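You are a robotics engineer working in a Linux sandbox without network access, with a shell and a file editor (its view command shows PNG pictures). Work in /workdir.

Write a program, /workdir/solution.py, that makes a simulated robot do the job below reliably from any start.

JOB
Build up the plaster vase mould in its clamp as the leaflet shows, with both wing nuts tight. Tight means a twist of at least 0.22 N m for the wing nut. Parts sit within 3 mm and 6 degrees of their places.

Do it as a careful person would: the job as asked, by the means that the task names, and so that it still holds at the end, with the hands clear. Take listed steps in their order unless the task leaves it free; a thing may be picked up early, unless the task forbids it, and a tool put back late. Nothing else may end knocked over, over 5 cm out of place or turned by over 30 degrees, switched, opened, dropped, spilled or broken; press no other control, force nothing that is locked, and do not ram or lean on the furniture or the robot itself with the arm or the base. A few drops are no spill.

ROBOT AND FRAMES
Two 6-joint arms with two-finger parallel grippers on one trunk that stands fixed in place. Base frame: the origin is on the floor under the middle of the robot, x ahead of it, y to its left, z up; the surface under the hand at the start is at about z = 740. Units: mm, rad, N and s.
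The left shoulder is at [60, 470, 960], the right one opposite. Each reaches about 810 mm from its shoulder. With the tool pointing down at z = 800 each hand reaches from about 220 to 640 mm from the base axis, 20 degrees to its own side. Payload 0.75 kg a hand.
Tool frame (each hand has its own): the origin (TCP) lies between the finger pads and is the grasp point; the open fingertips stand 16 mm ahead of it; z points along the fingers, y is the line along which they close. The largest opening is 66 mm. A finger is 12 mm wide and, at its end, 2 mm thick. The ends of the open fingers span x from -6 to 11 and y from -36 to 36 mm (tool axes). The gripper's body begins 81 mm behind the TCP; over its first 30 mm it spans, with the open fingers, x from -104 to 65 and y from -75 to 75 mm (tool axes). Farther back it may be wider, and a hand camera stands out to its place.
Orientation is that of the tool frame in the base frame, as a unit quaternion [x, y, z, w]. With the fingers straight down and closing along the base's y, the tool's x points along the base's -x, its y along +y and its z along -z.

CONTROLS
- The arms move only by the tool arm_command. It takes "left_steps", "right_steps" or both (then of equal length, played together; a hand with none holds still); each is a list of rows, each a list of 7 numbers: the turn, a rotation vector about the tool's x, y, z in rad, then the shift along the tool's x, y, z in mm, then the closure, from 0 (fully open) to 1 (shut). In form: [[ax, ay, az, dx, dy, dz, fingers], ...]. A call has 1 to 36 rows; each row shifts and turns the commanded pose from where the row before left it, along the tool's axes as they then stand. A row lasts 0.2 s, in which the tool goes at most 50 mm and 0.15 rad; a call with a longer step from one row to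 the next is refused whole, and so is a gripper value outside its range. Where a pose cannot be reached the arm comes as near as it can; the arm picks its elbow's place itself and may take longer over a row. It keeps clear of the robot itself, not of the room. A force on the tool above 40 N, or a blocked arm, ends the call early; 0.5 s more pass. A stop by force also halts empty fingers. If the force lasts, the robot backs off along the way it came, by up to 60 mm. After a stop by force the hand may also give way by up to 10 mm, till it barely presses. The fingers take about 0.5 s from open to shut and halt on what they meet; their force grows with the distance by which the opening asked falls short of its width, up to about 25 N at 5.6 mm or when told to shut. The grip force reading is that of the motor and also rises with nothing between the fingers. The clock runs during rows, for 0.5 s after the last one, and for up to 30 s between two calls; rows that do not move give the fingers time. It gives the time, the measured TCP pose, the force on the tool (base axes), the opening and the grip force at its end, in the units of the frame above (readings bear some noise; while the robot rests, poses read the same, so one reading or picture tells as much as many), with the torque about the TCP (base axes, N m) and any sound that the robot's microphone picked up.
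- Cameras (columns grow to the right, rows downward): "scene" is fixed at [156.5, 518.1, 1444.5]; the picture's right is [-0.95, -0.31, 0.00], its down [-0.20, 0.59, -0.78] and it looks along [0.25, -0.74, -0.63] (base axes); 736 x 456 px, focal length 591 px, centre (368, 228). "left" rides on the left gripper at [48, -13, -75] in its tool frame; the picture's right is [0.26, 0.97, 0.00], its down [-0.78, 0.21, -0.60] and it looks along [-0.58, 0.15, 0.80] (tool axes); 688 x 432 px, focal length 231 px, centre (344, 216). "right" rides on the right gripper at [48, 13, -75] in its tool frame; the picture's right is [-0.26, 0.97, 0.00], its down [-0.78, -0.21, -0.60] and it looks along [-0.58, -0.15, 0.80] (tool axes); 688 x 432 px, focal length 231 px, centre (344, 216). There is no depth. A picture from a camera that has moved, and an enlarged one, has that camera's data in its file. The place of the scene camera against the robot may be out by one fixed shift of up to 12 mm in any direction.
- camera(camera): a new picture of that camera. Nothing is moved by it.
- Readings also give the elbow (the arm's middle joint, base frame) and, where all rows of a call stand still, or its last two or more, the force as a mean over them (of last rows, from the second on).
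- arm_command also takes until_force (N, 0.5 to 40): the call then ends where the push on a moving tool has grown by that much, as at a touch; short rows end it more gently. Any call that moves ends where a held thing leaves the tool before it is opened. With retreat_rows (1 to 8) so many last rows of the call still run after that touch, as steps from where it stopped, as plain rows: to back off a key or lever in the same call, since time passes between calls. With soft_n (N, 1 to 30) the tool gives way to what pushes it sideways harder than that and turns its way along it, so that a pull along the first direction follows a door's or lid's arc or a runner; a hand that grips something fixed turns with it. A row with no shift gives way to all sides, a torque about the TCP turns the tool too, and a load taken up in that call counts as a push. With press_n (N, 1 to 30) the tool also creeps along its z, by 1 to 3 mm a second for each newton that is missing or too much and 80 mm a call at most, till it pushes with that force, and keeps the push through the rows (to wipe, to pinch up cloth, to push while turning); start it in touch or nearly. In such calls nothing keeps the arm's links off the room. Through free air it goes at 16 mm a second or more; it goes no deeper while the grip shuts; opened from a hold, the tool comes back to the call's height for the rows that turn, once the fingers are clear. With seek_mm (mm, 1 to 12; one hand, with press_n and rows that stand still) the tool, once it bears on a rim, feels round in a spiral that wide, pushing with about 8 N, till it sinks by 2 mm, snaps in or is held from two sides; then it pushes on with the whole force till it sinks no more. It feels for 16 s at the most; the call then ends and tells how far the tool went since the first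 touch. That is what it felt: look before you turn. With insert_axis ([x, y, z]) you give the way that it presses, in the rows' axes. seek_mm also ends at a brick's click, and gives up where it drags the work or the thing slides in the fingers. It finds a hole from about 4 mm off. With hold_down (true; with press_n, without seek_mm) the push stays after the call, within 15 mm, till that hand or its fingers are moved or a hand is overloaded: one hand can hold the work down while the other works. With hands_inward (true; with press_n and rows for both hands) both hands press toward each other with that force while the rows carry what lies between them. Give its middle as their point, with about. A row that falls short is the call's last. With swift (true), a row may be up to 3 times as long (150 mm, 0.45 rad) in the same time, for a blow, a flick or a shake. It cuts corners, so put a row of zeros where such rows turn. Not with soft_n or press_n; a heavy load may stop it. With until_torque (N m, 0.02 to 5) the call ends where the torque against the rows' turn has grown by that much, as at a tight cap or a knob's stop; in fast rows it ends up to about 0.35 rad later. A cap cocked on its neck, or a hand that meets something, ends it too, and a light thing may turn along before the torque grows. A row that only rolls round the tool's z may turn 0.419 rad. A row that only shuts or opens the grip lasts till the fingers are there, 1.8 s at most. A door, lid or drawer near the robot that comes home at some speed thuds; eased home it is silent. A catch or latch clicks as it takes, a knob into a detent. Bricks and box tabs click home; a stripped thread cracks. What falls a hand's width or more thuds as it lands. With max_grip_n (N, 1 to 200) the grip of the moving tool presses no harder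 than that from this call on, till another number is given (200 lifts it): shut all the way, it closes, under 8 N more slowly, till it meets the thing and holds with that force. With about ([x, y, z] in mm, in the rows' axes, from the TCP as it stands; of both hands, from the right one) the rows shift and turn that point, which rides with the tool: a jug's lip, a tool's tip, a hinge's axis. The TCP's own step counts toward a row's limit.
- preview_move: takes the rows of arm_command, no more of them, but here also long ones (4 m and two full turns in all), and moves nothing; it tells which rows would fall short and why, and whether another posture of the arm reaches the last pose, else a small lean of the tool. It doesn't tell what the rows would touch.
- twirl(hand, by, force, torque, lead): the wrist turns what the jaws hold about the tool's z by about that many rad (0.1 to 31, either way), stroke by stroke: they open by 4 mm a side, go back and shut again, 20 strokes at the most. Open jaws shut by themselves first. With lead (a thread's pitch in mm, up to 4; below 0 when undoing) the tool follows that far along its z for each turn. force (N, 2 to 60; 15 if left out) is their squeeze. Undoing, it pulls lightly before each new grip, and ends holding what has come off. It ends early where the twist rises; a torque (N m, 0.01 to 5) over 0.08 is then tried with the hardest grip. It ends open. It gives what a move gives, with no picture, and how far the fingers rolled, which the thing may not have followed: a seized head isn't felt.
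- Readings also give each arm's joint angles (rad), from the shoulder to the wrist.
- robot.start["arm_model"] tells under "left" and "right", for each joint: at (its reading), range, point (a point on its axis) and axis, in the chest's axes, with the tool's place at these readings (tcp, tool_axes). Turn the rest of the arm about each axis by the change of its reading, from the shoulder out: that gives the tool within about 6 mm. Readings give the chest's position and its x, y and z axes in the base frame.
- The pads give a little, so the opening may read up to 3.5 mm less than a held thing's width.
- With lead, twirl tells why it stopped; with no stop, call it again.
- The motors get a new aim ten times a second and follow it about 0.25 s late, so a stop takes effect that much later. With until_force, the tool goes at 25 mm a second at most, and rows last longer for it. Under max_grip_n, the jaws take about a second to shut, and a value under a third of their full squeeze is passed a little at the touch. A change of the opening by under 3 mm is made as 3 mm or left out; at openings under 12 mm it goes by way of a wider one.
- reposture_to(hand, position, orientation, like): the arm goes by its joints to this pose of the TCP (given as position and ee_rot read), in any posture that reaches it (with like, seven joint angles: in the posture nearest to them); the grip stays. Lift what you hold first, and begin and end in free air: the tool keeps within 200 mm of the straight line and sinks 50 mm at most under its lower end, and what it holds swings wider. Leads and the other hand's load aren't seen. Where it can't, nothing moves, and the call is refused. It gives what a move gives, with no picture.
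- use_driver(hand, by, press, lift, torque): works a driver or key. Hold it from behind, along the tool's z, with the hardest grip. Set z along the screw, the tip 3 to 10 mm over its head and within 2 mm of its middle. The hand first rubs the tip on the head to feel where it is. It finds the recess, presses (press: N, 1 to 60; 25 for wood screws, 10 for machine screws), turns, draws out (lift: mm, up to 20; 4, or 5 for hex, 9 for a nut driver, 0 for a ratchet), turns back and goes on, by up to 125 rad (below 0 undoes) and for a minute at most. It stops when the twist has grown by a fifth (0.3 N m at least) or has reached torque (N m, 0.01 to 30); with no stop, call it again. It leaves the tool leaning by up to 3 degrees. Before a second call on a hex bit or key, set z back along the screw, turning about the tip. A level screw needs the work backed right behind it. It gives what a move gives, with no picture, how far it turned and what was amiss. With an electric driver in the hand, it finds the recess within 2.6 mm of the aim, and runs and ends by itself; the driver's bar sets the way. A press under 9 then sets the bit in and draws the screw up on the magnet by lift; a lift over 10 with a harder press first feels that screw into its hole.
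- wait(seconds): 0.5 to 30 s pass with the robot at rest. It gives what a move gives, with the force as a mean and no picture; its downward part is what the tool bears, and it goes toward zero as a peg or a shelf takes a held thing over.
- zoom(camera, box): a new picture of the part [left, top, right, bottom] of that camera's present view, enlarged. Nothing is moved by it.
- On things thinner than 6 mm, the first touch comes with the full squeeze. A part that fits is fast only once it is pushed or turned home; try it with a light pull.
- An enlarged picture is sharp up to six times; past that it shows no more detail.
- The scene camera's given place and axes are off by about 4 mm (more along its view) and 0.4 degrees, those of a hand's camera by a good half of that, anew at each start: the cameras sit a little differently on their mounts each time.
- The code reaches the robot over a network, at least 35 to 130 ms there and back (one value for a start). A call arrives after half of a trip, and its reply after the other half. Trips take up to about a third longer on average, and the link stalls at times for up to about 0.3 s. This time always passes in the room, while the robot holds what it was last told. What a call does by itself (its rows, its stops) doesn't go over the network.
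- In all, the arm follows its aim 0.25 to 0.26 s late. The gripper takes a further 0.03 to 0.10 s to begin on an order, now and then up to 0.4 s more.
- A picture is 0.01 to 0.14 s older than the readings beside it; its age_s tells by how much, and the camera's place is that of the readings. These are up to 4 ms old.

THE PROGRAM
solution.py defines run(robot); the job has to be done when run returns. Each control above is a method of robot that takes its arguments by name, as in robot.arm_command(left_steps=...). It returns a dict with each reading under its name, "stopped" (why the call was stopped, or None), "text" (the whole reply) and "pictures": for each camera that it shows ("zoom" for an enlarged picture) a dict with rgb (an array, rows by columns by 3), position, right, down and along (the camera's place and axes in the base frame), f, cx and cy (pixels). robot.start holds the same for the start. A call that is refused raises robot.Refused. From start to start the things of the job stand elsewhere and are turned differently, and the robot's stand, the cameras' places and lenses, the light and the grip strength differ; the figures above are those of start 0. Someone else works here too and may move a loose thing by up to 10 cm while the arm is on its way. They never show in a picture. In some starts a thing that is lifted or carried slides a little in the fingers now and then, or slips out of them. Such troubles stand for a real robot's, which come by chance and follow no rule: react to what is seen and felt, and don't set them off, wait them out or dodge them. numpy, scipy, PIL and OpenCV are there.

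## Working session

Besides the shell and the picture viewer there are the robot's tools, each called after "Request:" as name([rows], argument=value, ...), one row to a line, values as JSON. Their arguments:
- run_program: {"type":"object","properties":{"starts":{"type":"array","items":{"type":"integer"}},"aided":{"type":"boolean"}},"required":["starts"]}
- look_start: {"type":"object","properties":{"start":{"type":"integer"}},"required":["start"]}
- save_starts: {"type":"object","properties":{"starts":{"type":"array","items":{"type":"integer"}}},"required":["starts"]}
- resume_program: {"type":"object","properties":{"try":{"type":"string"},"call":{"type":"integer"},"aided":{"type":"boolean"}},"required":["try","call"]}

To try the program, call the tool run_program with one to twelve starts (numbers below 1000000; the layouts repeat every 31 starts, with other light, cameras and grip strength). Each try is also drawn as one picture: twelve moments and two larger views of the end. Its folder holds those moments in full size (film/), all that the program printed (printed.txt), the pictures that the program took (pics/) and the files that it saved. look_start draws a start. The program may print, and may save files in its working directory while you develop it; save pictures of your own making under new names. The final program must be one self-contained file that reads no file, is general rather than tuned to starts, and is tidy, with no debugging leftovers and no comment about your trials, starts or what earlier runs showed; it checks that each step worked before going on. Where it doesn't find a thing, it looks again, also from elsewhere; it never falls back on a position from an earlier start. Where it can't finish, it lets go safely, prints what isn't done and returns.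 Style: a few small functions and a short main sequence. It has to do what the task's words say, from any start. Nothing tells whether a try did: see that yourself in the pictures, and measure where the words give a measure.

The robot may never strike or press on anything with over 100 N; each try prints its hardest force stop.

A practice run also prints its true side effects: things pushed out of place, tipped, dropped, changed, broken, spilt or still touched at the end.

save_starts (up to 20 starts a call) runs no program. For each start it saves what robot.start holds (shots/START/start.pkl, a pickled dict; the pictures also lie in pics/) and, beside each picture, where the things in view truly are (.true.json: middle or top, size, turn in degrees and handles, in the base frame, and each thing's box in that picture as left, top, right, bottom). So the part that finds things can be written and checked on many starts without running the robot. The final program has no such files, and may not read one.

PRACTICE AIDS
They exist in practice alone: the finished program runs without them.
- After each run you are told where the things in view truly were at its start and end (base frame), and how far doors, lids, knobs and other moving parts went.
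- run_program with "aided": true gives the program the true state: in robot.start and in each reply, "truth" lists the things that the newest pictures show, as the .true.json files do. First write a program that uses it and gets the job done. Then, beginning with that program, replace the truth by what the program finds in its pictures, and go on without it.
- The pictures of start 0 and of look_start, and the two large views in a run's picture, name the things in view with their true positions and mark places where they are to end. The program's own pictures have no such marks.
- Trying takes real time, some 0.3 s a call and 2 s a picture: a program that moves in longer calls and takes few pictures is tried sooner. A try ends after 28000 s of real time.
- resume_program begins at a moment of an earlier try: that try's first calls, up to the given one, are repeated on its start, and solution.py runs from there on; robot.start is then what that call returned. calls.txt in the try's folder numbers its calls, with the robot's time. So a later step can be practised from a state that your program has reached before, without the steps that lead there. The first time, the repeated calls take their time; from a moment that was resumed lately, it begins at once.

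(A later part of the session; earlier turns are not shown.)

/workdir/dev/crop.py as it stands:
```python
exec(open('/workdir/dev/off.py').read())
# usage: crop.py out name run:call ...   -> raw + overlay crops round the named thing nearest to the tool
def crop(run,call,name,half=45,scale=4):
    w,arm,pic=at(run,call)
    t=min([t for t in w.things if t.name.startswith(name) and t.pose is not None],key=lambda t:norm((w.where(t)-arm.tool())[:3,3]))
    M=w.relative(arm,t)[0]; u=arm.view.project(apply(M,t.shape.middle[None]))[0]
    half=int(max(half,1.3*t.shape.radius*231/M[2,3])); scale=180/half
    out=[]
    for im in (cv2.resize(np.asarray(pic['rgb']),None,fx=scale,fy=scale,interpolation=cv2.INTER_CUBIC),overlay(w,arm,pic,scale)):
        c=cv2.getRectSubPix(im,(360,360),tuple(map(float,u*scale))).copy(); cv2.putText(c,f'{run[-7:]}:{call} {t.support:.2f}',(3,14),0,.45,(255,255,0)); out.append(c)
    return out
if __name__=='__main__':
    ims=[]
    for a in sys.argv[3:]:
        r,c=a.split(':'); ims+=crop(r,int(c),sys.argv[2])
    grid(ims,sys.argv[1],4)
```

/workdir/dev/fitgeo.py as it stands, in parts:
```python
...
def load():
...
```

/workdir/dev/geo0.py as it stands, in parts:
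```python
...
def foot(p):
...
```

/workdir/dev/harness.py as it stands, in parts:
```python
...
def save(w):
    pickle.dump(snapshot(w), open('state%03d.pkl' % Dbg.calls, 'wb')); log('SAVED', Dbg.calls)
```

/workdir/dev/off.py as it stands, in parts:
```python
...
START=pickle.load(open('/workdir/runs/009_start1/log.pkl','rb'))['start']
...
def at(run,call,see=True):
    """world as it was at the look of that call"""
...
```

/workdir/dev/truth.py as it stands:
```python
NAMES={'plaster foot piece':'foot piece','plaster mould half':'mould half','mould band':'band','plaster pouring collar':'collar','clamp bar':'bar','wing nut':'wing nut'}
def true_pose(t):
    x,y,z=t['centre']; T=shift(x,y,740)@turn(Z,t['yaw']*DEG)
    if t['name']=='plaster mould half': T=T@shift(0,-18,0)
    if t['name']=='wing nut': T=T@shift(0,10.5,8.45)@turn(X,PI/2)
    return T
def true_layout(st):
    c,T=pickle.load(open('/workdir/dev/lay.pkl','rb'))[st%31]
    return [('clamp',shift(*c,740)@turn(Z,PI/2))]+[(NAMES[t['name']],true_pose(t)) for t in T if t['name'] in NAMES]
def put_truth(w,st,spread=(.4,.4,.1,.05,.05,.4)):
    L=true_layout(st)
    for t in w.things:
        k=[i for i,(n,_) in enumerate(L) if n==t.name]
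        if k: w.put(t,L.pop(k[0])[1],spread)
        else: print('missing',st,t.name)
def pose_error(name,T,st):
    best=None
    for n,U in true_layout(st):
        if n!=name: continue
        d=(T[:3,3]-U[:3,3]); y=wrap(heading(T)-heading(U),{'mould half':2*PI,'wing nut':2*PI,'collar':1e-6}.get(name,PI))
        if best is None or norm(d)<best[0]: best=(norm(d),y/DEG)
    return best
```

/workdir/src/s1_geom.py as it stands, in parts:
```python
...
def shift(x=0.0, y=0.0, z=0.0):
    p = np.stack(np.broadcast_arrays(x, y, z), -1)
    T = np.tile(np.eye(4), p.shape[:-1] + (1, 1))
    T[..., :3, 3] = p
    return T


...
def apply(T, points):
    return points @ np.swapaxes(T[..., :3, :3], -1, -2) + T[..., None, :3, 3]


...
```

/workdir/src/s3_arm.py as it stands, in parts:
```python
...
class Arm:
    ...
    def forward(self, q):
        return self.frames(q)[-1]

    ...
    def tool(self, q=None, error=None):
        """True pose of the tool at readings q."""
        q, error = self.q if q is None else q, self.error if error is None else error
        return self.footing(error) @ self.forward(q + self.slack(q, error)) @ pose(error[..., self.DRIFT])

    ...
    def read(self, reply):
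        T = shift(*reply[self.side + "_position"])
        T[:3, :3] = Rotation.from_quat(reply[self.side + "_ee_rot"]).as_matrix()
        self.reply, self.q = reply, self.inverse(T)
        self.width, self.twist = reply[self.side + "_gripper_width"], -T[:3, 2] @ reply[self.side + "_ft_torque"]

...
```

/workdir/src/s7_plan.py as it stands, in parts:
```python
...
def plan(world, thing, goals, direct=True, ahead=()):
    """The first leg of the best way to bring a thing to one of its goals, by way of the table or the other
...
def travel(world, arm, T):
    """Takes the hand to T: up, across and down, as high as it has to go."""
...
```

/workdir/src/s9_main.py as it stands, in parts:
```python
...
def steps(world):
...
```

View /workdir/runs/020_start18/film.png

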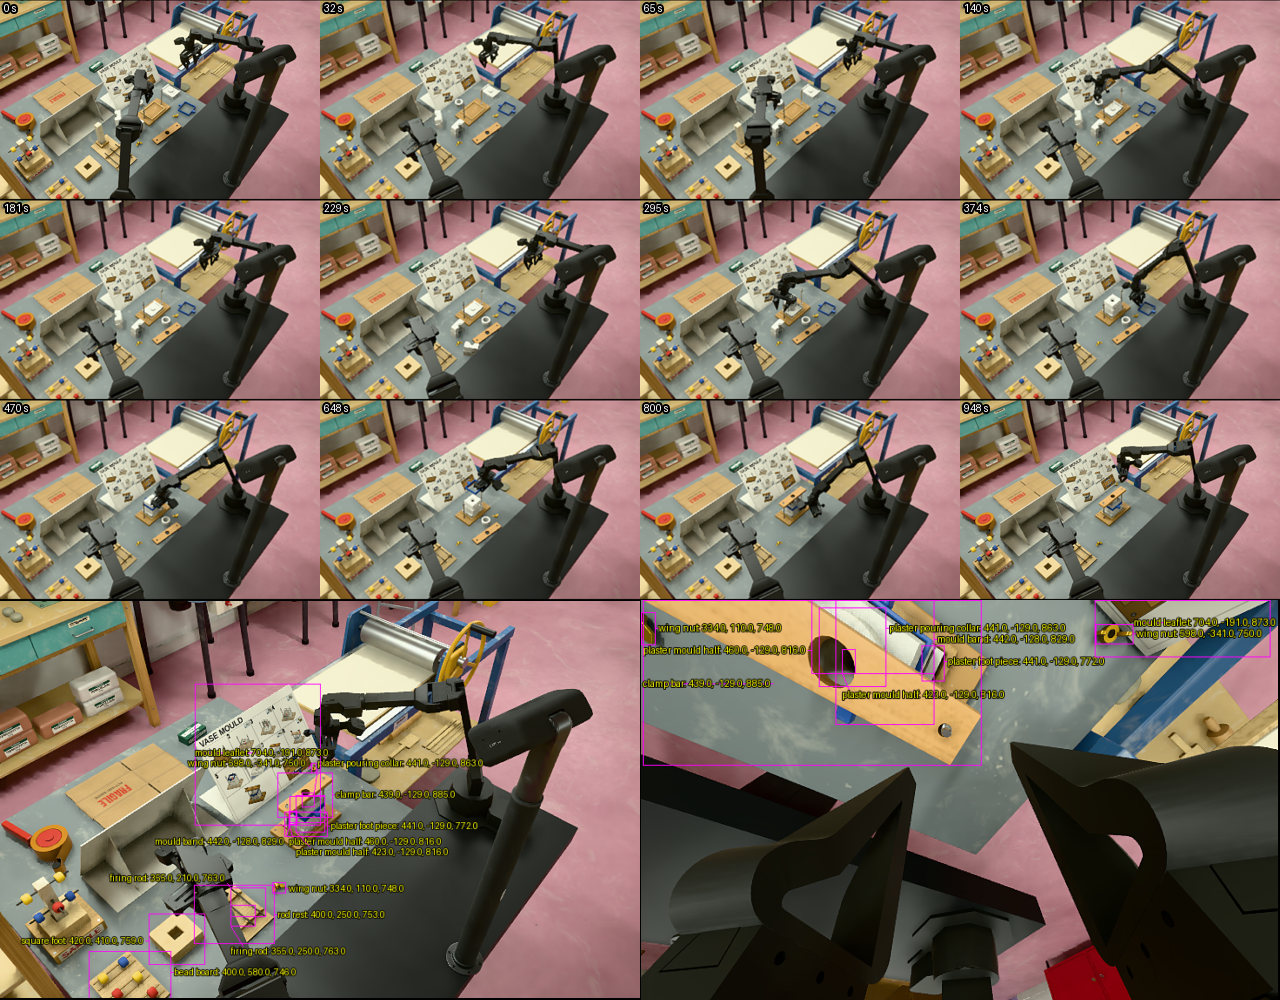

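```bash
cd /workdir && cat > dev/jq.py <<'E'
import pickle,sys,glob,numpy as np
np.set_printoptions(precision=1,suppress=True,linewidth=200)
run,side,a,b=sys.argv[1],int(sys.argv[2]),int(sys.argv[3]),int(sys.argv[4])
for f in sorted(glob.glob(f'/workdir/runs/{run}/ov/*.pkl')):
    c=int(f[-7:-4])
    if a<=c<=b:
        d=pickle.load(open(f,'rb'))['arms'][side]
        print(c,'q',d['q'].round(2).tolist(),'aim-q',1e3*(d['aim']-d['q']),'sag',1e3*d['sag'],'way',d['way'])
E
python3 dev/jq.py 020_start18 0 355 427; sed -n 360,372p runs/020_start18/calls.txt | cut -c1-300; python3 dev/jq.py 020_start9 0 24 33
```

```text
356 q [0.72, 0.74, 1.04, 0.02, 1.32, 2.26] aim-q [  1.4 -19.  -92.9   1.4  76.9   8.3] sag [  0.7  -1.5 -81.5   0.8  79.    8.7] way [ 1. -1. -1. -1. -1.  1.]
358 q [0.72, 0.77, 1.08, 0.03, 1.27, 2.25] aim-q [ -0.4  24.8 -79.4   0.9  75.1   7.9] sag [  0.7  -1.5 -81.5   0.8  79.    8.7] way [-0.2  1.   1.   0.6 -1.  -1. ]
361 q [0.72, 0.72, 1.0, 0.03, 1.42, 2.25] aim-q [  -0.6   -3.2 -120.3    2.8   89.3    2.4] sag [  0.3   8.9 -93.5   0.7  82.8   6.2] way [-0.2 -1.  -1.   0.6  1.  -0.7]
364 q [0.84, 0.55, 1.8, 0.01, 0.77, -0.25] aim-q [ -0.   -8.7 -42.6  12.6  68.4  -6.6] sag [ -1.7  -3.1 -81.5   5.5  76.5   0.3] way [ 1.  1.  1.  1. -1. -1.]
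366 q [0.84, 0.6, 1.82, 0.02, 0.69, -0.25] aim-q [  2.3 -17.6 -30.9   3.5  65.8  -2.1] sag [ -1.1 -15.1 -69.5   1.9  72.5   0.7] way [ 1.  1.  1.  1. -1. -1.]
372 q [0.84, 0.57, 1.84, 0.01, 0.69, -0.25] aim-q [ -1.  -49.2 -54.6  12.   81.7  -8.3] sag [ -2.5 -32.8 -49.3   7.1  75.1  -3. ] way [ 0.5 -1.  -1.   1.   1.  -1. ]
374 q [1.01, 0.83, 1.41, 0.36, 1.06, -2.39] aim-q [ -0.8  -8.4 -52.9   0.7  64.9  21.2] sag [ -3.3 -29.6 -48.5   0.9  66.5   9. ] way [ 1.  1. -1.  1.  1. -1.]
379 q [1.01, 0.78, 1.4, 0.32, 1.1, -2.33] aim-q [ -6.  -41.4 -60.5   1.   75.   18.3] sag [ -3.2 -25.  -51.9   3.3  68.   16.1] way [-0.8 -1.  -1.  -1.   1.   1. ]
384 q [0.33, -0.49, 1.91, 0.03, 1.67, 0.32] aim-q [ 32.1  37.8 -87.3  -5.3  58.3  40.9] sag [  8.8 -13.  -63.9   0.5  59.8  28.1] way [-1. -1.  1. -1.  1.  1.]
386 q [0.33, -0.49, 1.91, 0.03, 1.67, 0.32] aim-q [ 32.1  37.8 -87.3  -5.3  58.3  40.9] sag [  8.8 -13.  -63.9   0.5  59.8  28.1] way [-1. -1.  1. -1.  1.  1.]
391 q [0.33, -0.49, 1.91, 0.03, 1.67, 0.32] aim-q [ 32.1  37.8 -87.3  -5.3  58.3  40.9] sag [  8.8 -13.  -63.9   0.5  59.8  28.1] way [-1. -1.  1. -1.  1.  1.]
394 q [0.33, -0.49, 1.91, 0.03, 1.67, 0.32] aim-q [ 32.1  37.8 -87.3  -5.3  58.3  40.9] sag [  8.8 -13.  -63.9   0.5  59.8  28.1] way [-1. -1.  1. -1.  1.  1.]
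397 q [0.89, 0.35, 1.5, 0.65, 0.77, -1.07] aim-q [ -2.6  26.7 -97.5 -34.   60.8  58. ] sag [  0.1  -1.  -75.9 -11.5  62.8  40.1] way [ 1.  1. -1.  1. -1. -1.]
399 q [0.86, 0.4, 1.53, 0.76, 0.72, -1.14] aim-q [ -5.4  21.2 -77.7 -47.   60.9  77.7] sag [ -1.4   0.9 -79.9 -23.5  64.1  52.1] way [-1.  1.  1.  1. -1. -1.]
410 q [0.87, 0.41, 1.5, 0.73, 0.74, -1.09] aim-q [ -1.6 -16.5 -99.5 -54.2  62.2  80.5] sag [ -3.4  -0.1 -86.7 -48.2  57.1  76.7] way [ 1. -1. -1. -1.  1.  1.]
413 q [0.56, 0.53, 1.31, 0.02, 1.22, 1.79] aim-q [  2.4  23.6 -92.8  -5.3  81.4  17.7] sag [  1.9   2.7 -87.4 -36.2  69.1  64.7] way [-1.  1. -1. -1.  1.  1.]
415 q [0.57, 0.55, 1.31, 0.03, 1.22, 1.77] aim-q [  8.2  19.4 -74.6  -0.4  73.8  10. ] sag [  3.8   1.3 -82.7 -24.2  69.5  52.7] way [ 1.  1.  1.  1.  1. -1.]
420 q [0.58, 0.56, 1.32, 0.05, 1.21, 1.73] aim-q [  4.8  20.8 -80.9  -1.6  70.4  15.9] sag [  4.1   1.8 -81.1 -12.2  72.   40.7] way [ 1.  1.  1. -1. -1.  1.]
422 q [0.58, 0.57, 1.32, 0.04, 1.19, 1.76] aim-q [  7.3  23.5 -66.6  -2.6  66.8  13.8] sag [  4.1   1.8 -81.1 -12.2  72.   40.7] way [ 1.   1.   1.   0.2 -1.   0.8]
426 q [0.59, 0.51, 1.23, -0.03, 1.34, 2.9] aim-q [   7.    -4.9 -108.2   -0.5   83.7    4.2] sag [  4.    9.1 -93.1  -4.9  76.6  28.7] way [ 1.  -1.  -1.  -0.1  1.  -1. ]
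427 q [0.59, 0.51, 1.23, -0.03, 1.34, 2.9] aim-q [   7.    -4.9 -108.2   -0.5   83.7    4.2] sag [  4.    9.1 -93.1  -4.9  76.6  28.7] way [ 1.  -1.  -1.  -0.1  1.  -1. ]
360 771.2 s arm_command
361 771.3 s camera
362 792.9 s arm_command
363 794.6 s arm_command
364 794.7 s camera
365 797.1 s arm_command
366 797.2 s camera
367 799.5 s arm_command
368 800.5 s arm_command
369 801.9 s arm_command
370 807.9 s arm_command
371 809.9 s arm_command
372 810.0 s camera
25 q [0.82, 0.8, 1.52, -0.98, 0.77, -1.21] aim-q [  1.6  19.4  -6.3   2.2   3.4 -10.9] sag [ 4.4  3.  -7.6 -0.6  3.9  2.4] way [ 1.  1.  1. -1. -1.  1.]
27 q [0.81, 0.87, 1.49, -1.01, 0.78, -1.14] aim-q [ -2.7  16.   -7.1 -14.7   4.5   8. ] sag [ 1.9 -0.6 -4.3 -6.7  2.1  3.9] way [-1.   1.  -1.  -1.   0.9  1. ]
32 q [0.78, 0.87, 1.47, -0.98, 0.77, -1.19] aim-q [ -2.  -43.    9.4 -13.5   3.   -2.9] sag [  0.3 -14.8   1.4 -12.2   0.7   0.9] way [-0.9 -1.   1.   1.   1.  -1. ]
```

View /workdir/runs/020_start9/film.png

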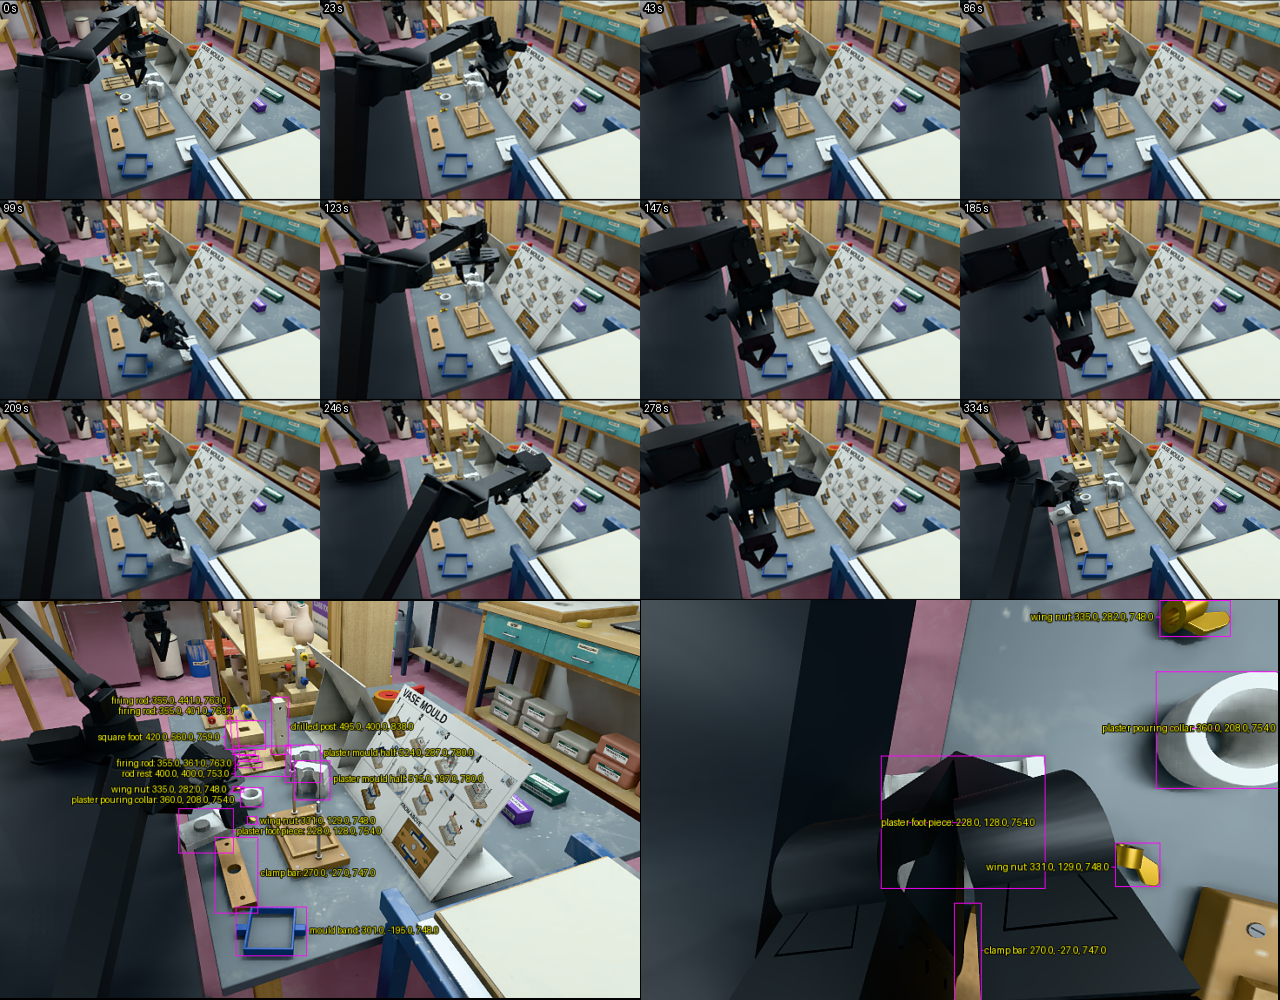

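```bash
cd /workdir && python3 dev/jq.py 020_start18 0 94 140; sed -n 141,160p runs/020_start18/log.txt | cut -c1-220; ls runs/020_start9 runs/020_start9/film; sed -n 100,112p runs/020_start9/log.txt | cut -c1-200;  python3 dev/jq.py 020_start9 0 56 106
```

```text
94 q [1.32, 1.14, 0.59, -0.1, 1.29, -2.37] aim-q [ -1.7 -48.7 -18.5   8.1   7.2  -3.7] sag [  0.9 -27.   -1.3   4.   -1.5   0.3] way [-0.8 -1.  -1.   1.   1.  -1. ]
97 q [0.71, 0.94, 0.79, -0.03, 1.45, -0.84] aim-q [ 0.5 -1.7  8.8 -5.9 -7.7  5.8] sag [  2.5 -23.3   1.7  -3.9  -2.8   1.8] way [-1.   1.   1.   0.8 -1.   1. ]
99 q [0.71, 0.94, 0.85, -0.04, 1.39, -0.84] aim-q [ -1.  -48.5  17.4  -3.7 -15.8   3.7] sag [  2.2 -27.    8.1  -3.6  -8.2   1.2] way [-1.  -1.   1.  -0.1 -1.   1. ]
104 q [0.72, 0.94, 0.87, -0.04, 1.37, -0.83] aim-q [  2.8 -41.7  10.2  -1.7 -10.2   3.1] sag [  3.1 -26.4   6.1  -2.4  -5.6   0.7] way [ 1.  -0.9  1.  -1.  -1.   1. ]
106 q [0.72, 0.96, 0.88, -0.04, 1.33, -0.83] aim-q [ -1.   -7.3  24.4   2.4 -22.   -2.8] sag [  3.1 -26.4   6.1  -2.4  -5.6   0.7] way [-1.  1.  1.  1. -1. -1.]
114 q [0.72, 0.86, 0.93, -0.04, 1.36, -0.84] aim-q [   1.2   -8.  -120.7    3.7   98.8   -1.4] sag [  2.  -14.4  -5.9  -1.1   6.4   1.2] way [-0. -1. -1.  1.  1. -1.]
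117 q [0.93, 1.05, 0.73, 0.21, 1.15, 2.29] aim-q [  -3.1   29.5 -101.7    3.4   85.6   14.1] sag [ -2.9  -2.4 -17.9  -0.8  18.4  10.8] way [ 1.  1.  1.  1. -1. -1.]
119 q [0.94, 1.03, 0.79, 0.14, 1.09, 2.61] aim-q [  -2.7  -15.3 -117.2   -0.6   92.4   18.4] sag [ -4.6   1.3 -29.9   1.7  30.4  13.5] way [ 1. -1. -1. -1.  1.  1.]
121 q [0.94, 1.06, 0.81, 0.14, 1.04, 2.6] aim-q [  -9.4   25.4 -108.8   10.5   85.5    4.6] sag [ -5.6   4.3 -41.9   4.6  42.4   9.9] way [-1.  1. -1.  1.  1. -1.]
128 q [0.94, 1.03, 0.79, 0.14, 1.1, 2.6] aim-q [  -5.8  -14.3 -121.6    0.2   98.3   15.2] sag [ -4.6   2.3 -77.9   4.1  78.4  10.5] way [-0.3 -1.  -1.  -1.   1.   1. ]
130 q [0.94, 1.02, 0.74, 0.14, 1.14, 2.62] aim-q [  -1.8   31.9 -117.6    5.3   84.8   15.1] sag [ -4.5   8.7 -89.9   2.5  84.6  11.4] way [ 0.9  1.  -1.   1.  -1.   1. ]
132 q [0.94, 1.06, 0.76, 0.14, 1.09, 2.62] aim-q [ -4.2  20.6 -96.4   6.3  82.9   4. ] sag [ -5.5   4.4 -96.8   2.4  86.    8.8] way [ 0.6  1.   1.   1.  -1.  -1. ]
137 q [0.94, 1.08, 0.72, 0.13, 1.11, 2.63] aim-q [  -2.4  -18.8 -133.9   -0.5   99.5   14.7] sag [  -5.2    1.7 -110.3    2.2   91.8   12.5] way [ 1. -1. -1. -1.  1.  1.]
138 q [0.94, 1.08, 0.72, 0.13, 1.11, 2.63] aim-q [  -2.4  -18.8 -133.9   -0.5   99.5   14.7] sag [  -5.2    1.7 -110.3    2.2   91.8   12.5] way [ 1. -1. -1. -1.  1.  1.]
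 94 INSERT  t310
 96   travel [-0.1 -1.9 -4.6 -0.9 -0.1  0.1]
 97 look r cl95 ba99 fo91 mo89 co93 dtool [-0.9 -1.1 -0.5  0.3  0.  -0.2] dheld[ 0.8 -0.1 -0.4 -0.  -0.6  0.2]
 98   move  miss [-0.1 -0.1  0.1  0.2 -0.2  0.1] F [ 9.3  9.9 -2.8]
 99 look r cl99 ba95 fo92 mo89 co92 dtool [ 0.   0.4  0.7 -0.1 -0.   0.1] dheld[-0.1 -0.2 -0.  -0.1  0.1  0.1]
100   move  miss [-1.   0.8  0.5  0.   0.2  0.1] F [11.3  8.2 -2.2]
103   trim True [ 0.4 -0.7 -0.5  0.2  0.3  0.1]
104 look r cl95 ba95 fo91 mo87 co94 dtool [-0.1  0.  -0.7  0.   0.  -0. ] dheld[ 0.2 -0.1  0.  -0.1 -0.2  0. ]
105   move touch miss [-0.8 -1.1 -3.9  0.   0.1 -0. ] F [2.5 2.5 0.8]
106 look r cl100 ba85 fo88 mo89 co92 dtool [-0.  -0.3 -0.3 -0.  -0.   0. ] dheld[ 0.8 -0.3  0.2 -0.2 -0.6  0.1]
107   move touch miss [-1.8 -1.4 -1.7 -0.3  0.2 -0.2] F [11.6  9.8 -1.3]
111   trim False [-1.3 -0.6 -0.4 -0.1  0.1 -0.4]
111   insert [   1.1   -2.    36.4    0.1   -0.2 -179.6]
112 TEXT right hand out of reach, approached as far as the arm can: row 1 (row 1: the arm can't take that pose from this posture; short by 0.0 mm and 0.052 rad)
112   grip 37.9 -> 37.9 0.0N
113   move  miss [ 6.4  4.8 16.2 -0.6  0.7 -0.5] F [ 0.4  0.3 -5. ]
114 look r fi99 cl96 ba98 fo94 mo99 co91 dtool [ 0.   0.3  0.   0.  -0.1 -0. ] 
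114   release fo[  0.4  -0.7  18.4   0.3   0.1 180. ] mo[   0.6   -2.2   36.6   -0.4   -0.6 -179.7]
114   misfit mould half [1.5 0.6 0.5]
114 SAVED 114
runs/020_start9:
calls.txt
film
film.png
log.txt
ov
pics
printed.txt
solution.py
state021.pkl

runs/020_start9/film:
00_0s.png
01_23s.png
02_43s.png
03_86s.png
04_99s.png
05_123s.png
06_147s.png
07_185s.png
08_209s.png
09_246s.png
10_278s.png
11_334s.png
 65   plan right table final w36 lean 41 t234
 65 SET_DOWN  t234
 66 STOPPED arm_command stopped in row 7 (right hand): the arm was blocked; the commanded pose is now the measured one
 66 TROUBLE the right arm was stopped: stopped in row 7 (right hand): the arm was blocked; the commanded pose is now the measured one
 66   plan right table final w36 lean 41 t244
 66 SET_DOWN  t244
 68   travel [-6.4  5.  -4.5 -0.2  0.9 -0.5]
 69 look r fo!20 mo94 co90 dtool [-2.2  0.9  0.1 -0.3  0.2  0.1] dheld[-0.  0.  0. -0.  0. -0.]
 70 look r fo54 mo92 co93 dtool [-0.1 -0.1  0.  -0.  -0.  -0. ] dheld[ -0.6 -17.   -3.8 -32.8   6.2  11.3]
 71   move  miss [ -0.8  61.5 -28.4   0.1   1.7   1. ] F [12.7 17.4 -1.2]
 74 TEXT right hand out of reach, approached as far as the arm can: row 1 (row 1: the arm would meet the robot's body; short by 4.0 mm and 0.0 rad)
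 74   trim False [  2.1  43.9 -32.9  -3.2   2.2  -1.6]
 75 STOPPED arm_command stopped in row 4 (right hand): the held thing left the tool; the commanded pose is now the measured one
58 q [0.82, 0.71, 1.69, -1.12, 0.67, 1.99] aim-q [ 4.8 13.2  6.5  8.5 -5.9 -9. ] sag [ 5.5 -0.8  0.   4.8  0.1 -0.6] way [ 1.  1.  1. -1. -1.  1.]
60 q [0.82, 0.76, 1.7, -1.18, 0.65, 2.07] aim-q [  0.9  17.   -1.1  15.4  -2.  -10.8] sag [ 4.5 -1.5 -3.6 13.5  1.2 -8.6] way [-1.  1.  1. -1. -1.  1.]
65 q [0.79, 0.77, 1.67, -1.14, 0.64, 2.0] aim-q [  3.  -42.3   5.1   8.6   4.6 -12.3] sag [  4.3 -16.    1.2   5.1  -0.9  -4.6] way [-0.9 -1.   1.   1.   1.  -1. ]
69 q [1.18, 1.21, 0.73, 0.69, 0.63, -1.06] aim-q [ 18.8  26.1 -24.9   3.    0.7  25.7] sag [ 11.2  -4.  -10.8   1.4   2.5   7.4] way [ 1.   1.   0.9  1.  -1.  -1. ]
70 q [1.18, 1.21, 0.73, 0.69, 0.63, -1.06] aim-q [ 18.8  26.1 -24.9   3.    0.7  25.7] sag [ 11.2  -4.  -10.8   1.4   2.5   7.4] way [ 1.   1.   0.9  1.  -1.  -1. ]
80 q [0.39, 0.9, 0.8, 0.7, 1.47, -1.66] aim-q [  7.3 -27.6 -10.5 -31.2  -3.6  13.3] sag [  9.1  -2.  -13.6  -9.1   2.5   8.9] way [-1. -1.  1.  1. -1. -1.]
83 q [0.87, 0.15, 1.52, 0.07, 1.4, -0.32] aim-q [ 19.7   2.7 -12.9 -28.1  12.3  24.2] sag [ 13.7  10.  -16.2 -18.1  10.8  16.3] way [ 1. -1.  1. -1. -1.  1.]
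85 q [0.42, 0.57, 1.03, 0.2, 1.39, -0.79] aim-q [ 14.2  21.6 -29.4 -34.    8.8  17.5] sag [ 15.8   5.6 -21.1 -30.   12.   18.8] way [-1.  1. -1.  1. -1. -1.]
87 q [0.6, 0.51, 1.06, 0.05, 1.53, -1.63] aim-q [ 21.4  -7.6 -22.  -30.1  21.   12.3] sag [ 17.3   9.1 -24.7 -27.6  15.   16.7] way [ 1. -1.  1. -1.  1. -1.]
91 q [0.33, -0.41, 1.84, 0.06, 1.66, 0.34] aim-q [ 59.5   6.4 -15.4 -39.7  10.1  58.5] sag [ 29.3  18.8 -22.1 -33.1   9.6  28.7] way [-1.  -1.   1.  -0.7  1.   1. ]
93 q [0.33, -0.41, 1.84, 0.06, 1.66, 0.34] aim-q [ 59.5   6.4 -15.4 -39.7  10.1  58.5] sag [ 29.3  18.8 -22.1 -33.1   9.6  28.7] way [-1.  -1.   1.  -0.7  1.   1. ]
97 q [1.12, 1.1, 0.93, 0.88, 0.87, 1.63] aim-q [  4.1  22.5 -10.  -14.4  -1.6  16.8] sag [ 17.3   9.6 -11.9 -24.3   5.3  19.8] way [ 1.  1. -1.  1. -1.  1.]
99 q [1.11, 1.14, 0.93, 0.91, 0.83, 1.59] aim-q [ -4.3  16.7  18.8  -6.2 -10.3  -2.9] sag [  6.2   2.5   0.1 -15.8  -1.7   8. ] way [-1.  1.  1.  1. -1. -1.]
105 q [1.11, 1.17, 0.92, 0.89, 0.82, 1.61] aim-q [  2.7 -58.4   3.9 -13.9   8.1  18.9] sag [  0.4  -6.7  -1.4 -13.6   2.8  14.1] way [ 1. -1.  1. -1.  1.  1.]
```

```bash
cd /workdir && sed -n '30,36p;63,76p;103,107p' runs/020_start9/calls.txt | tr '\n' ';'; cat dev/mont.py; python3 - <<'E'
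from PIL import Image
import numpy as np
f=['04_99s','08_209s','09_246s','11_334s']
ims=[np.array(Image.open(f'/workdir/runs/020_start9/film/{n}.png').convert('RGB')) for n in f]
print(ims[0].shape)
Image.fromarray(np.vstack([np.hstack(ims[:2]),np.hstack(ims[2:])])).save('/tmp/a.png')
E
```

```text
30 103.2 s arm_command;31 105.2 s arm_command;32 105.2 s camera;33 108.2 s arm_command;34 113.7 s arm_command;35 115.2 s arm_command;36 118.0 s arm_command;63 201.1 s arm_command;64 203.0 s arm_command;65 203.1 s camera;66 208.7 s arm_command;67 219.9 s arm_command;68 225.1 s arm_command;69 225.1 s camera;70 225.5 s camera;71 229.4 s arm_command;72 230.4 s arm_command;73 231.4 s arm_command;74 232.2 s arm_command;75 233.8 s arm_command;76 235.3 s arm_command;103 322.2 s arm_command;104 324.2 s arm_command;105 324.2 s camera;106 327.6 s arm_command;107 333.9 s arm_command;import sys
from PIL import Image, ImageDraw
def mont(files, out, cols=2, scale=1.0, rot=False):
    ims=[Image.open(f).convert('RGB') for f in files]
    w=int(max(i.width for i in ims)*scale); h=int(max(i.height for i in ims)*scale)
    rows=(len(ims)+cols-1)//cols
    W=Image.new('RGB',(w*cols,h*rows))
    for k,i in enumerate(ims):
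        if rot: i=i.rotate(180)
        i=i.resize((int(i.width*scale),int(i.height*scale)),Image.LANCZOS)
        ImageDraw.Draw(i).text((3,3),files[k].split('/')[-1],fill=(255,255,0))
        W.paste(i,((k%cols)*w,(k//cols)*h))
    W.save(out)
if __name__=='__main__':
    a=sys.argv[1:]
    rot=False
    if a[0]=='-r': rot=True; a=a[1:]
    mont(a[3:],a[0],int(a[1]),float(a[2]),rot)
(400, 640, 3)
```

View /tmp/a.png

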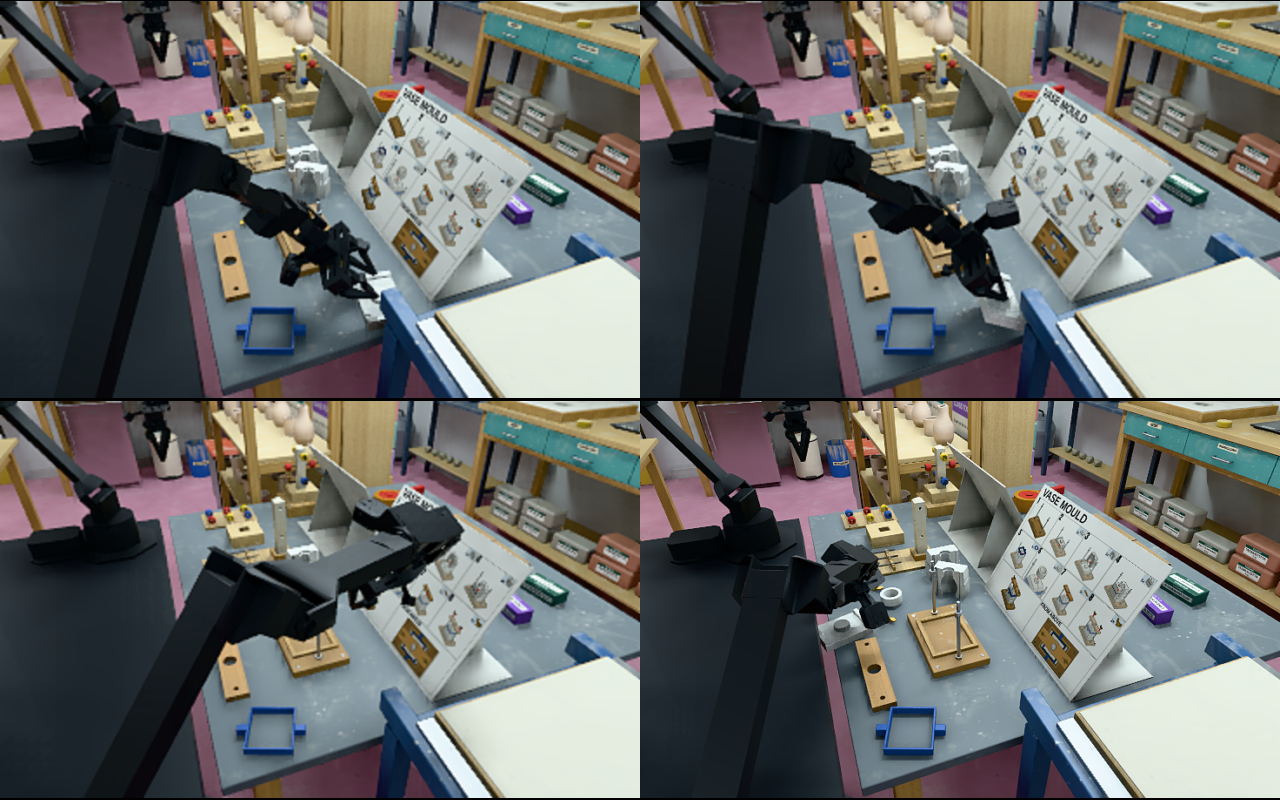

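```bash
cd /workdir && export OMP_NUM_THREADS=1 OPENBLAS_NUM_THREADS=1 && cat > /tmp/t1.py <<'E'
exec(open('/workdir/dev/off.py').read())
for call in (32,105):
    w,arm,pic=at('020_start9',call)
    seat=steps(w)[0][1]
    a,g,T,kind=plan(w,w.foot,seat.on()@seat.places)
    print(kind, arm.tool().round(2), arm.q)
    def fake(aims,**k):
        for q in aims[:12]:
            F=arm.forward(q); print(q, F[:3,3], apply(arm.tool(q)@w.foot.pose,w.foot.shape.wire)[:,2].min().round())
    arm.send=fake
    travel(w,arm,shift(z=30)@T@inv(w.foot.pose))
print(START['arm_model']['right']['range'], arm.low, arm.high)
E
python3 /tmp/t1.py; python3 dev/crop.py /tmp/a.png foot 020_start9:32 020_start9:65 020_start9:70 020_start9:105
```

```text
goal [[   0.7   -0.4    0.6  498.7]
 [  -0.3   -0.9   -0.3 -203.9]
 [   0.7    0.    -0.8  797.8]
 [   0.     0.     0.     1. ]] [ 0.8  0.9  1.5 -1.   0.8 -1.2]
[ 0.8  0.8  1.5 -1.   0.8 -1.2] [ 498.4 -202.3  814. ] 786.0
[ 0.8  0.8  1.5 -0.9  0.8 -1.3] [ 498.3 -202.4  832.4] 804.0
[ 0.8  0.7  1.5 -0.9  0.8 -1.3] [ 499.7 -201.   861. ] 833.0
[ 0.8  0.7  1.4 -0.9  0.9 -1.4] [ 499.  -201.8  889.9] 862.0
[ 0.8  0.6  1.4 -0.8  0.9 -1.5] [ 498.2 -202.6  916. ] 888.0
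[ 0.8  0.6  1.4 -0.8  1.  -1.5] [ 497.7 -203.1  934. ] 906.0
[ 0.8  0.6  1.4 -0.8  1.  -1.5] [ 497.6 -203.3  940.5] 912.0
[ 0.8  0.6  1.4 -0.8  1.  -1.5] [ 496.9 -201.6  933.6] 906.0
[ 0.8  0.6  1.4 -0.8  1.  -1.5] [ 495.8 -197.8  923.1] 896.0
[ 0.8  0.6  1.4 -0.8  1.  -1.5] [ 496.3 -193.2  925. ] 898.0
[ 0.8  0.7  1.3 -0.8  1.  -1.5] [ 496.9 -186.9  927.6] 901.0
[ 0.8  0.7  1.3 -0.8  1.  -1.5] [ 497.4 -179.   930.9] 904.0
goal [[ -0.4   0.8  -0.4 227.5]
 [  0.6   0.5   0.5 126.8]
 [  0.7  -0.   -0.8 780.8]
 [  0.    0.    0.    1. ]] [1.1 1.2 0.9 0.9 0.8 1.6]
[1.1 1.1 0.9 0.9 0.8 1.6] [231.5 133.1 803.8] 764.0
[1.1 1.1 0.9 0.8 0.9 1.7] [231.4 132.7 821.7] 782.0
[1.1 1.  0.9 0.8 0.9 1.7] [232.3 134.1 850.7] 810.0
[1.1 1.  0.9 0.8 0.9 1.8] [232.3 133.7 880.1] 839.0
[1.1 1.  0.9 0.7 1.  1.8] [232.1 133.  906.1] 864.0
[1.1 0.9 0.9 0.7 1.  1.9] [232.  132.6 924.1] 882.0
[1.1 0.9 0.8 0.7 1.  1.9] [232.  132.4 930.5] 888.0
[1.1 0.9 0.8 0.7 1.  1.9] [232.2 132.2 930.4] 888.0
[1.1 0.9 0.8 0.7 1.  1.9] [232.8 131.8 930.2] 887.0
[1.1 0.9 0.8 0.7 1.  1.8] [233.8 131.2 929.9] 886.0
[1.1 0.9 0.8 0.7 1.  1.8] [235.2 130.2 929.5] 884.0
[1.1 0.9 0.8 0.7 1.  1.8] [237.  129.  928.9] 882.0
[[-3.05433, 3.05433], [-1.81514, 1.22173], [0.0, 0.0], [0.03491, 3.10669], [-3.05433, 3.05433], [-1.8326, 2.19911], [-3.05433, 3.05433]] [-3.  -1.6  0.2 -3.   0.3 -3. ] [3.  1.3 2.8 3.  2.1 3. ]
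```

View /tmp/a.png

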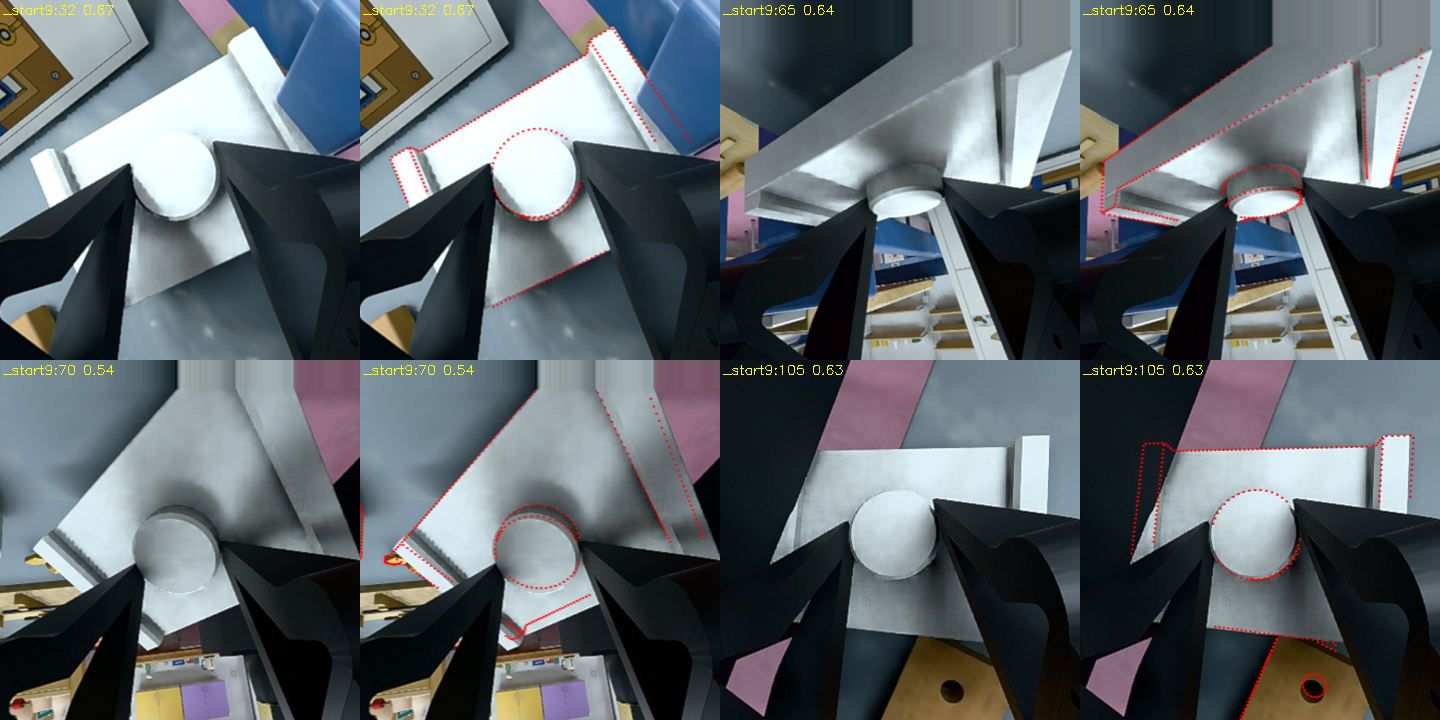

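```bash
cd /workdir && export OMP_NUM_THREADS=1 OPENBLAS_NUM_THREADS=1; sed -n 298,310p runs/020_start0/log.txt | cut -c1-200; echo; sed -n 335,358p runs/020_start0/log.txt | cut -c1-200; echo; sed -n 200,221p runs/020_start11/log.txt | cut -c1-200; echo; sed -n 275,287p runs/020_start18/log.txt | cut -c1-200
```

```text
238   plan right goal final w11.5 lean 9 t682
238 INSERT  t682
240   travel [-1.   1.7 -0.7  0.3  0.6  0.3]
241 look r cl79 ba100 ba91 mo99 mo75 co82 wi90 dtool [-0.   0.5 -0.2  0.5 -0.1 -0. ] dheld[ 0.1  0.  -0.  -0.   0.1  0.1]
242   move  miss [-0.3  1.  -0.8  0.1  0.4 -0.1] F [0.2 1.  2.4]
243 look r cl74 ba100 ba94 mo97 mo73 co83 wi80 dtool [ 0.1 -0.1  0.6 -0.2 -0.   0.1] dheld[-0.  -0.   0.  -0.1  0.  -0. ]
244   move  miss [-0.   1.   0.8  0.1  0.1  0.3] F [-3.3 -2.2  2.2]
244   trim True [-0.   1.   0.8  0.1  0.1  0.3]
245 look r cl71 ba100 ba95 mo96 mo71 co80 wi74 dtool [ 0.   0.3 -0.2 -0.  -0.  -0.2] dheld[-0.  -0.   0.  -0.1 -0.  -0.1]
246   move touch miss [-1.1  0.  -3.  -0.3  0.1  0.1] F [-1.7 -0.6  6.8]
247 look r cl97 ba100 mo81 co83 dtool [ 0.3  0.  -0.1 -0.   0.   0.1] dheld[-0. -0.  0. -0. -0. -0.]
248 look r cl97 ba100 mo86 co83 dtool [-0.   0.   0.1  0.  -0.  -0. ] dheld[-0.  0. -0.  0. -0. -0.]
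248 TROUBLE the band does not show in the fingers

265   plan right goal final w11.5 lean 9 t774
265 INSERT  t774
267   travel [ 2.1 -0.5  0.8  0.6  0.5 -0.3]
268 look r cl81 ba100 ba93 mo93 mo95 co85 wi87 dtool [ 0.4  0.4 -0.6  0.  -0.2  0.1] dheld[ 0.3 -0.1 -0.2  0.2 -0.2  0.3]
269   move  miss [0.3 0.3 0.5 0.1 0.1 0.1] F [0.2 0.6 2.9]
270 look r cl70 ba100 ba94 mo93 mo94 co81 wi73 dtool [-0.3  0.1  0.4 -0.1  0.  -0. ] dheld[-0.  -0.   0.1 -0.3 -0.1 -0.1]
271   move  miss [ 0.8  2.2  1.9  0.1 -0.4  0.2] F [-4.1 -5.   0.4]
272   trim True [ 0.5 -1.   1.7  0.3  0.3 -0.3]
273 look r cl84 ba100 ba94 mo96 mo93 co81 wi80 dtool [ 0.  -0.1  0.1 -0.1 -0.1  0. ] dheld[-0.   0.  -0.1 -0.1 -0.2 -0. ]
274   move touch miss [-1.   0.  -3.9 -0.   0.2 -0. ] F [-2.  -0.6  6.3]
275 look r cl98 ba100 ba86 mo83 co84 dtool [ 0.1  0.1 -0.2 -0.   0.2  0. ] dheld[ 0.  -0.2  1.1 -1.7 -0.   0.1]
276   move  miss [ 0.9  1.1  1.5  0.2 -0.4 -0.3] F [-0.6  0.1 -5.1]
277 look r cl84 ba100 ba91 mo94 mo91 co80 wi79 dtool [ 0.2  0.   0.3  0.  -0.1  0. ] dheld[ 0.1  0.1 -0.5  0.8 -0.3 -0.2]
278   move  miss [-0.4 -0.1 -1.9  0.1  0.2 -0. ] F [-1.  -2.   1.6]
278   trim True [-0.4 -0.1 -1.9  0.1  0.2 -0. ]
279 look r cl68 ba100 ba92 mo96 mo92 co82 wi83 dtool [-0.3  0.1 -0.  -0.1  0.  -0.1] dheld[ 0.   0.   0.  -0.  -0.1  0. ]
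280   move touch miss [-1.2 -0.9 -3.3 -0.1  0.3  0.3] F [-2.5 -2.   8.6]
281 look r cl99 ba100 ba74 mo76 co84 dtool [ 0.3  0.5  0.  -0.1 -0.1  0. ] dheld[ 0.  -0.2  1.4 -1.7  0.1 -0. ]
281   insert [ 1.1 -2.4 82.1 -2.  -0.1 -0.3]
282   grip 25 -> 25.1 0.0N
283   move  miss [ 0.7 -0.8  2.3 -0.2 -0.   0.1] F [ 1.2  0.8 -4.8]
284 look r fi99 cl85 ba100 ba76 mo94 mo91 co82 wi74 dtool [-0.5 -0.2  0.1  0.  -0.1 -0. ] 
284   release ba[ 0.4 -2.5 81.2 -2.7  1.4  0.2] fo[  -0.1   -0.7   18.6   -0.2    0.  -179.9] mo[ 1.2 -1.4 36.3 -0.  -0.5  0.1] mo[  0.2  -1.3  36.9   0.4   0.1 179.9]
284   misfit band [1.2 0.7 3. ]

154   plan right goal final w11.5 lean 9 t453
154 INSERT  t453
156   travel [-3.   0.2 -1.   0.3  0.3  0.3]
157 look r cl89 ba100 ba95 mo!39 mo94 dtool [ 0.1 -0.3  0.4  0.7  0.3 -0.2] dheld[ 0.1  0.1 -0.2 -0.2 -0.1 -0.1]
158   move  miss [-0.1  0.8  3.8  0.2 -0.1  0.2] F [ 7.8 11.7 -1.6]
159 look r cl87 ba100 ba92 mo!36 mo92 dtool [ 0.   0.3  0.  -0.1 -0.  -0.1] dheld[ 0.   0.   0.  -0.1 -0.2 -0. ]
160   move  miss [-0.4  0.8 -1.   0.  -0.1  0.3] F [6.3 9.6 0.6]
160   trim True [-0.4  0.8 -1.   0.  -0.1  0.3]
161 look r cl84 ba100 ba89 mo!18 mo94 dtool [ 0.2  0.1 -0.  -0.  -0.   0. ] dheld[ 0.  0.  0.  0. -0. -0.]
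162   move touch miss [-1.3  0.9 -4.8 -0.1  0.3  0.3] F [0.7 0.3 5.8]
163   move touch miss [-1.3  0.5 -4.6 -0.2  0.3 -0.1] F [-3.8 -5.8  3. ]
164 look r cl98 ba100 ba84 mo87 dtool [-0.1 -0.1  0.1 -0.2 -0.1  0. ] dheld[ 0.2  0.2  1.7  2.5 -0.  -0.2]
165   move  miss [-0.1  1.9  3.5  0.5 -0.2  0. ] F [-1.4 -0.4 -4.7]
166 look r cl82 ba100 ba94 mo!38 mo91 dtool [-0.2  0.  -0.2  0.1  0.   0. ] dheld[ 0.1 -0.2 -1.1 -1.6  0.4 -0.2]
167   move  miss [-1.3 -0.2 -0.8  0.1  0.   0.1] F [ 8.5 11.4 -0.1]
168   trim True [ 0.8  0.1  0.   0.2 -0.2  0.1]
169 look r cl89 ba100 ba94 mo!34 mo93 dtool [-0.  -0.1  0.   0.   0.1  0. ] dheld[ 0.  0.  0. -0. -0. -0.]
170   move touch miss [-1.7 -0.2 -5.  -0.2  0.5  0.4] F [-0.5 -1.9  4.6]
171   move touch miss [-1.3 -0.6 -5.1 -0.5  0.1  0.1] F [ -7.3 -12.1   0.6]
172 look r cl99 ba100 mo69 dtool [-0.   0.3  1.   0.  -0.1 -0.2] dheld[ 0. -0. -0. -0. -0.  0.]
173 look r cl99 ba100 mo71 dtool [-0.1  0.3 -0.3 -0.1  0.   0. ] dheld[ 0.  0. -0.  0.  0. -0.]
173 TROUBLE the band does not show in the fingers

205   plan right goal final w11.5 lean 9 t583
205 INSERT  t583
207   travel [ 5.4  6.5 -5.7  0.5  0.9  1.4]
208 look r cl83 ba100 ba85 fo100 mo98 mo92 co100 wi81 dtool [-0.4 -0.8 -0.   0.6  0.3  0.1] dheld[-0.2 -0.2  0.   0.1  0.4 -0.3]
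209   move  miss [ 3.   7.  -3.   0.3  0.2  1.1] F [-1.4 -0.3  2.3]
210 look r cl86 ba100 ba85 fo100 mo100 mo99 co100 wi81 dtool [ 0.2  0.1  0.3 -0.1 -0.1 -0. ] dheld[ 0.  -0.   0.1  0.   0.3 -0. ]
211   move  miss [ 1.4  3.8  0.6 -0.   0.1  0.9] F [-5.8 -4.7  0.8]
212   trim True [ 0.3  0.6  1.6 -0.   0.2 -0.5]
213 look r cl85 ba100 ba88 mo94 mo68 co100 wi77 dtool [-0.1  0.  -0.1 -0.1  0.   0. ] dheld[-0.   0.1 -0.1  0.1 -0.1 -0.1]
214   move touch miss [-1.6 -0.6 -3.9 -0.1  0.3  0.3] F [-4.1 -1.1  9.4]
215 look r cl98 ba97 mo70 co100 wi90 dtool [-0.2  0.2  0.4 -0.1 -0.2  0. ] dheld[-0.  0. -0.  0. -0. -0.]
216 look r cl98 ba95 mo69 co100 wi88 dtool [ 0.1 -0.   0.2 -0.  -0.  -0. ] dheld[ 0.  0. -0.  0. -0. -0.]
216 TROUBLE the band does not show in the fingers
```

```bash
cd /workdir && python3 dev/mont.py /tmp/a.png 2 1 runs/020_start0/ov/{245,247,275,284}.jpg runs/020_start11/ov/{169,172}.jpg
```

```text
(no output)
```

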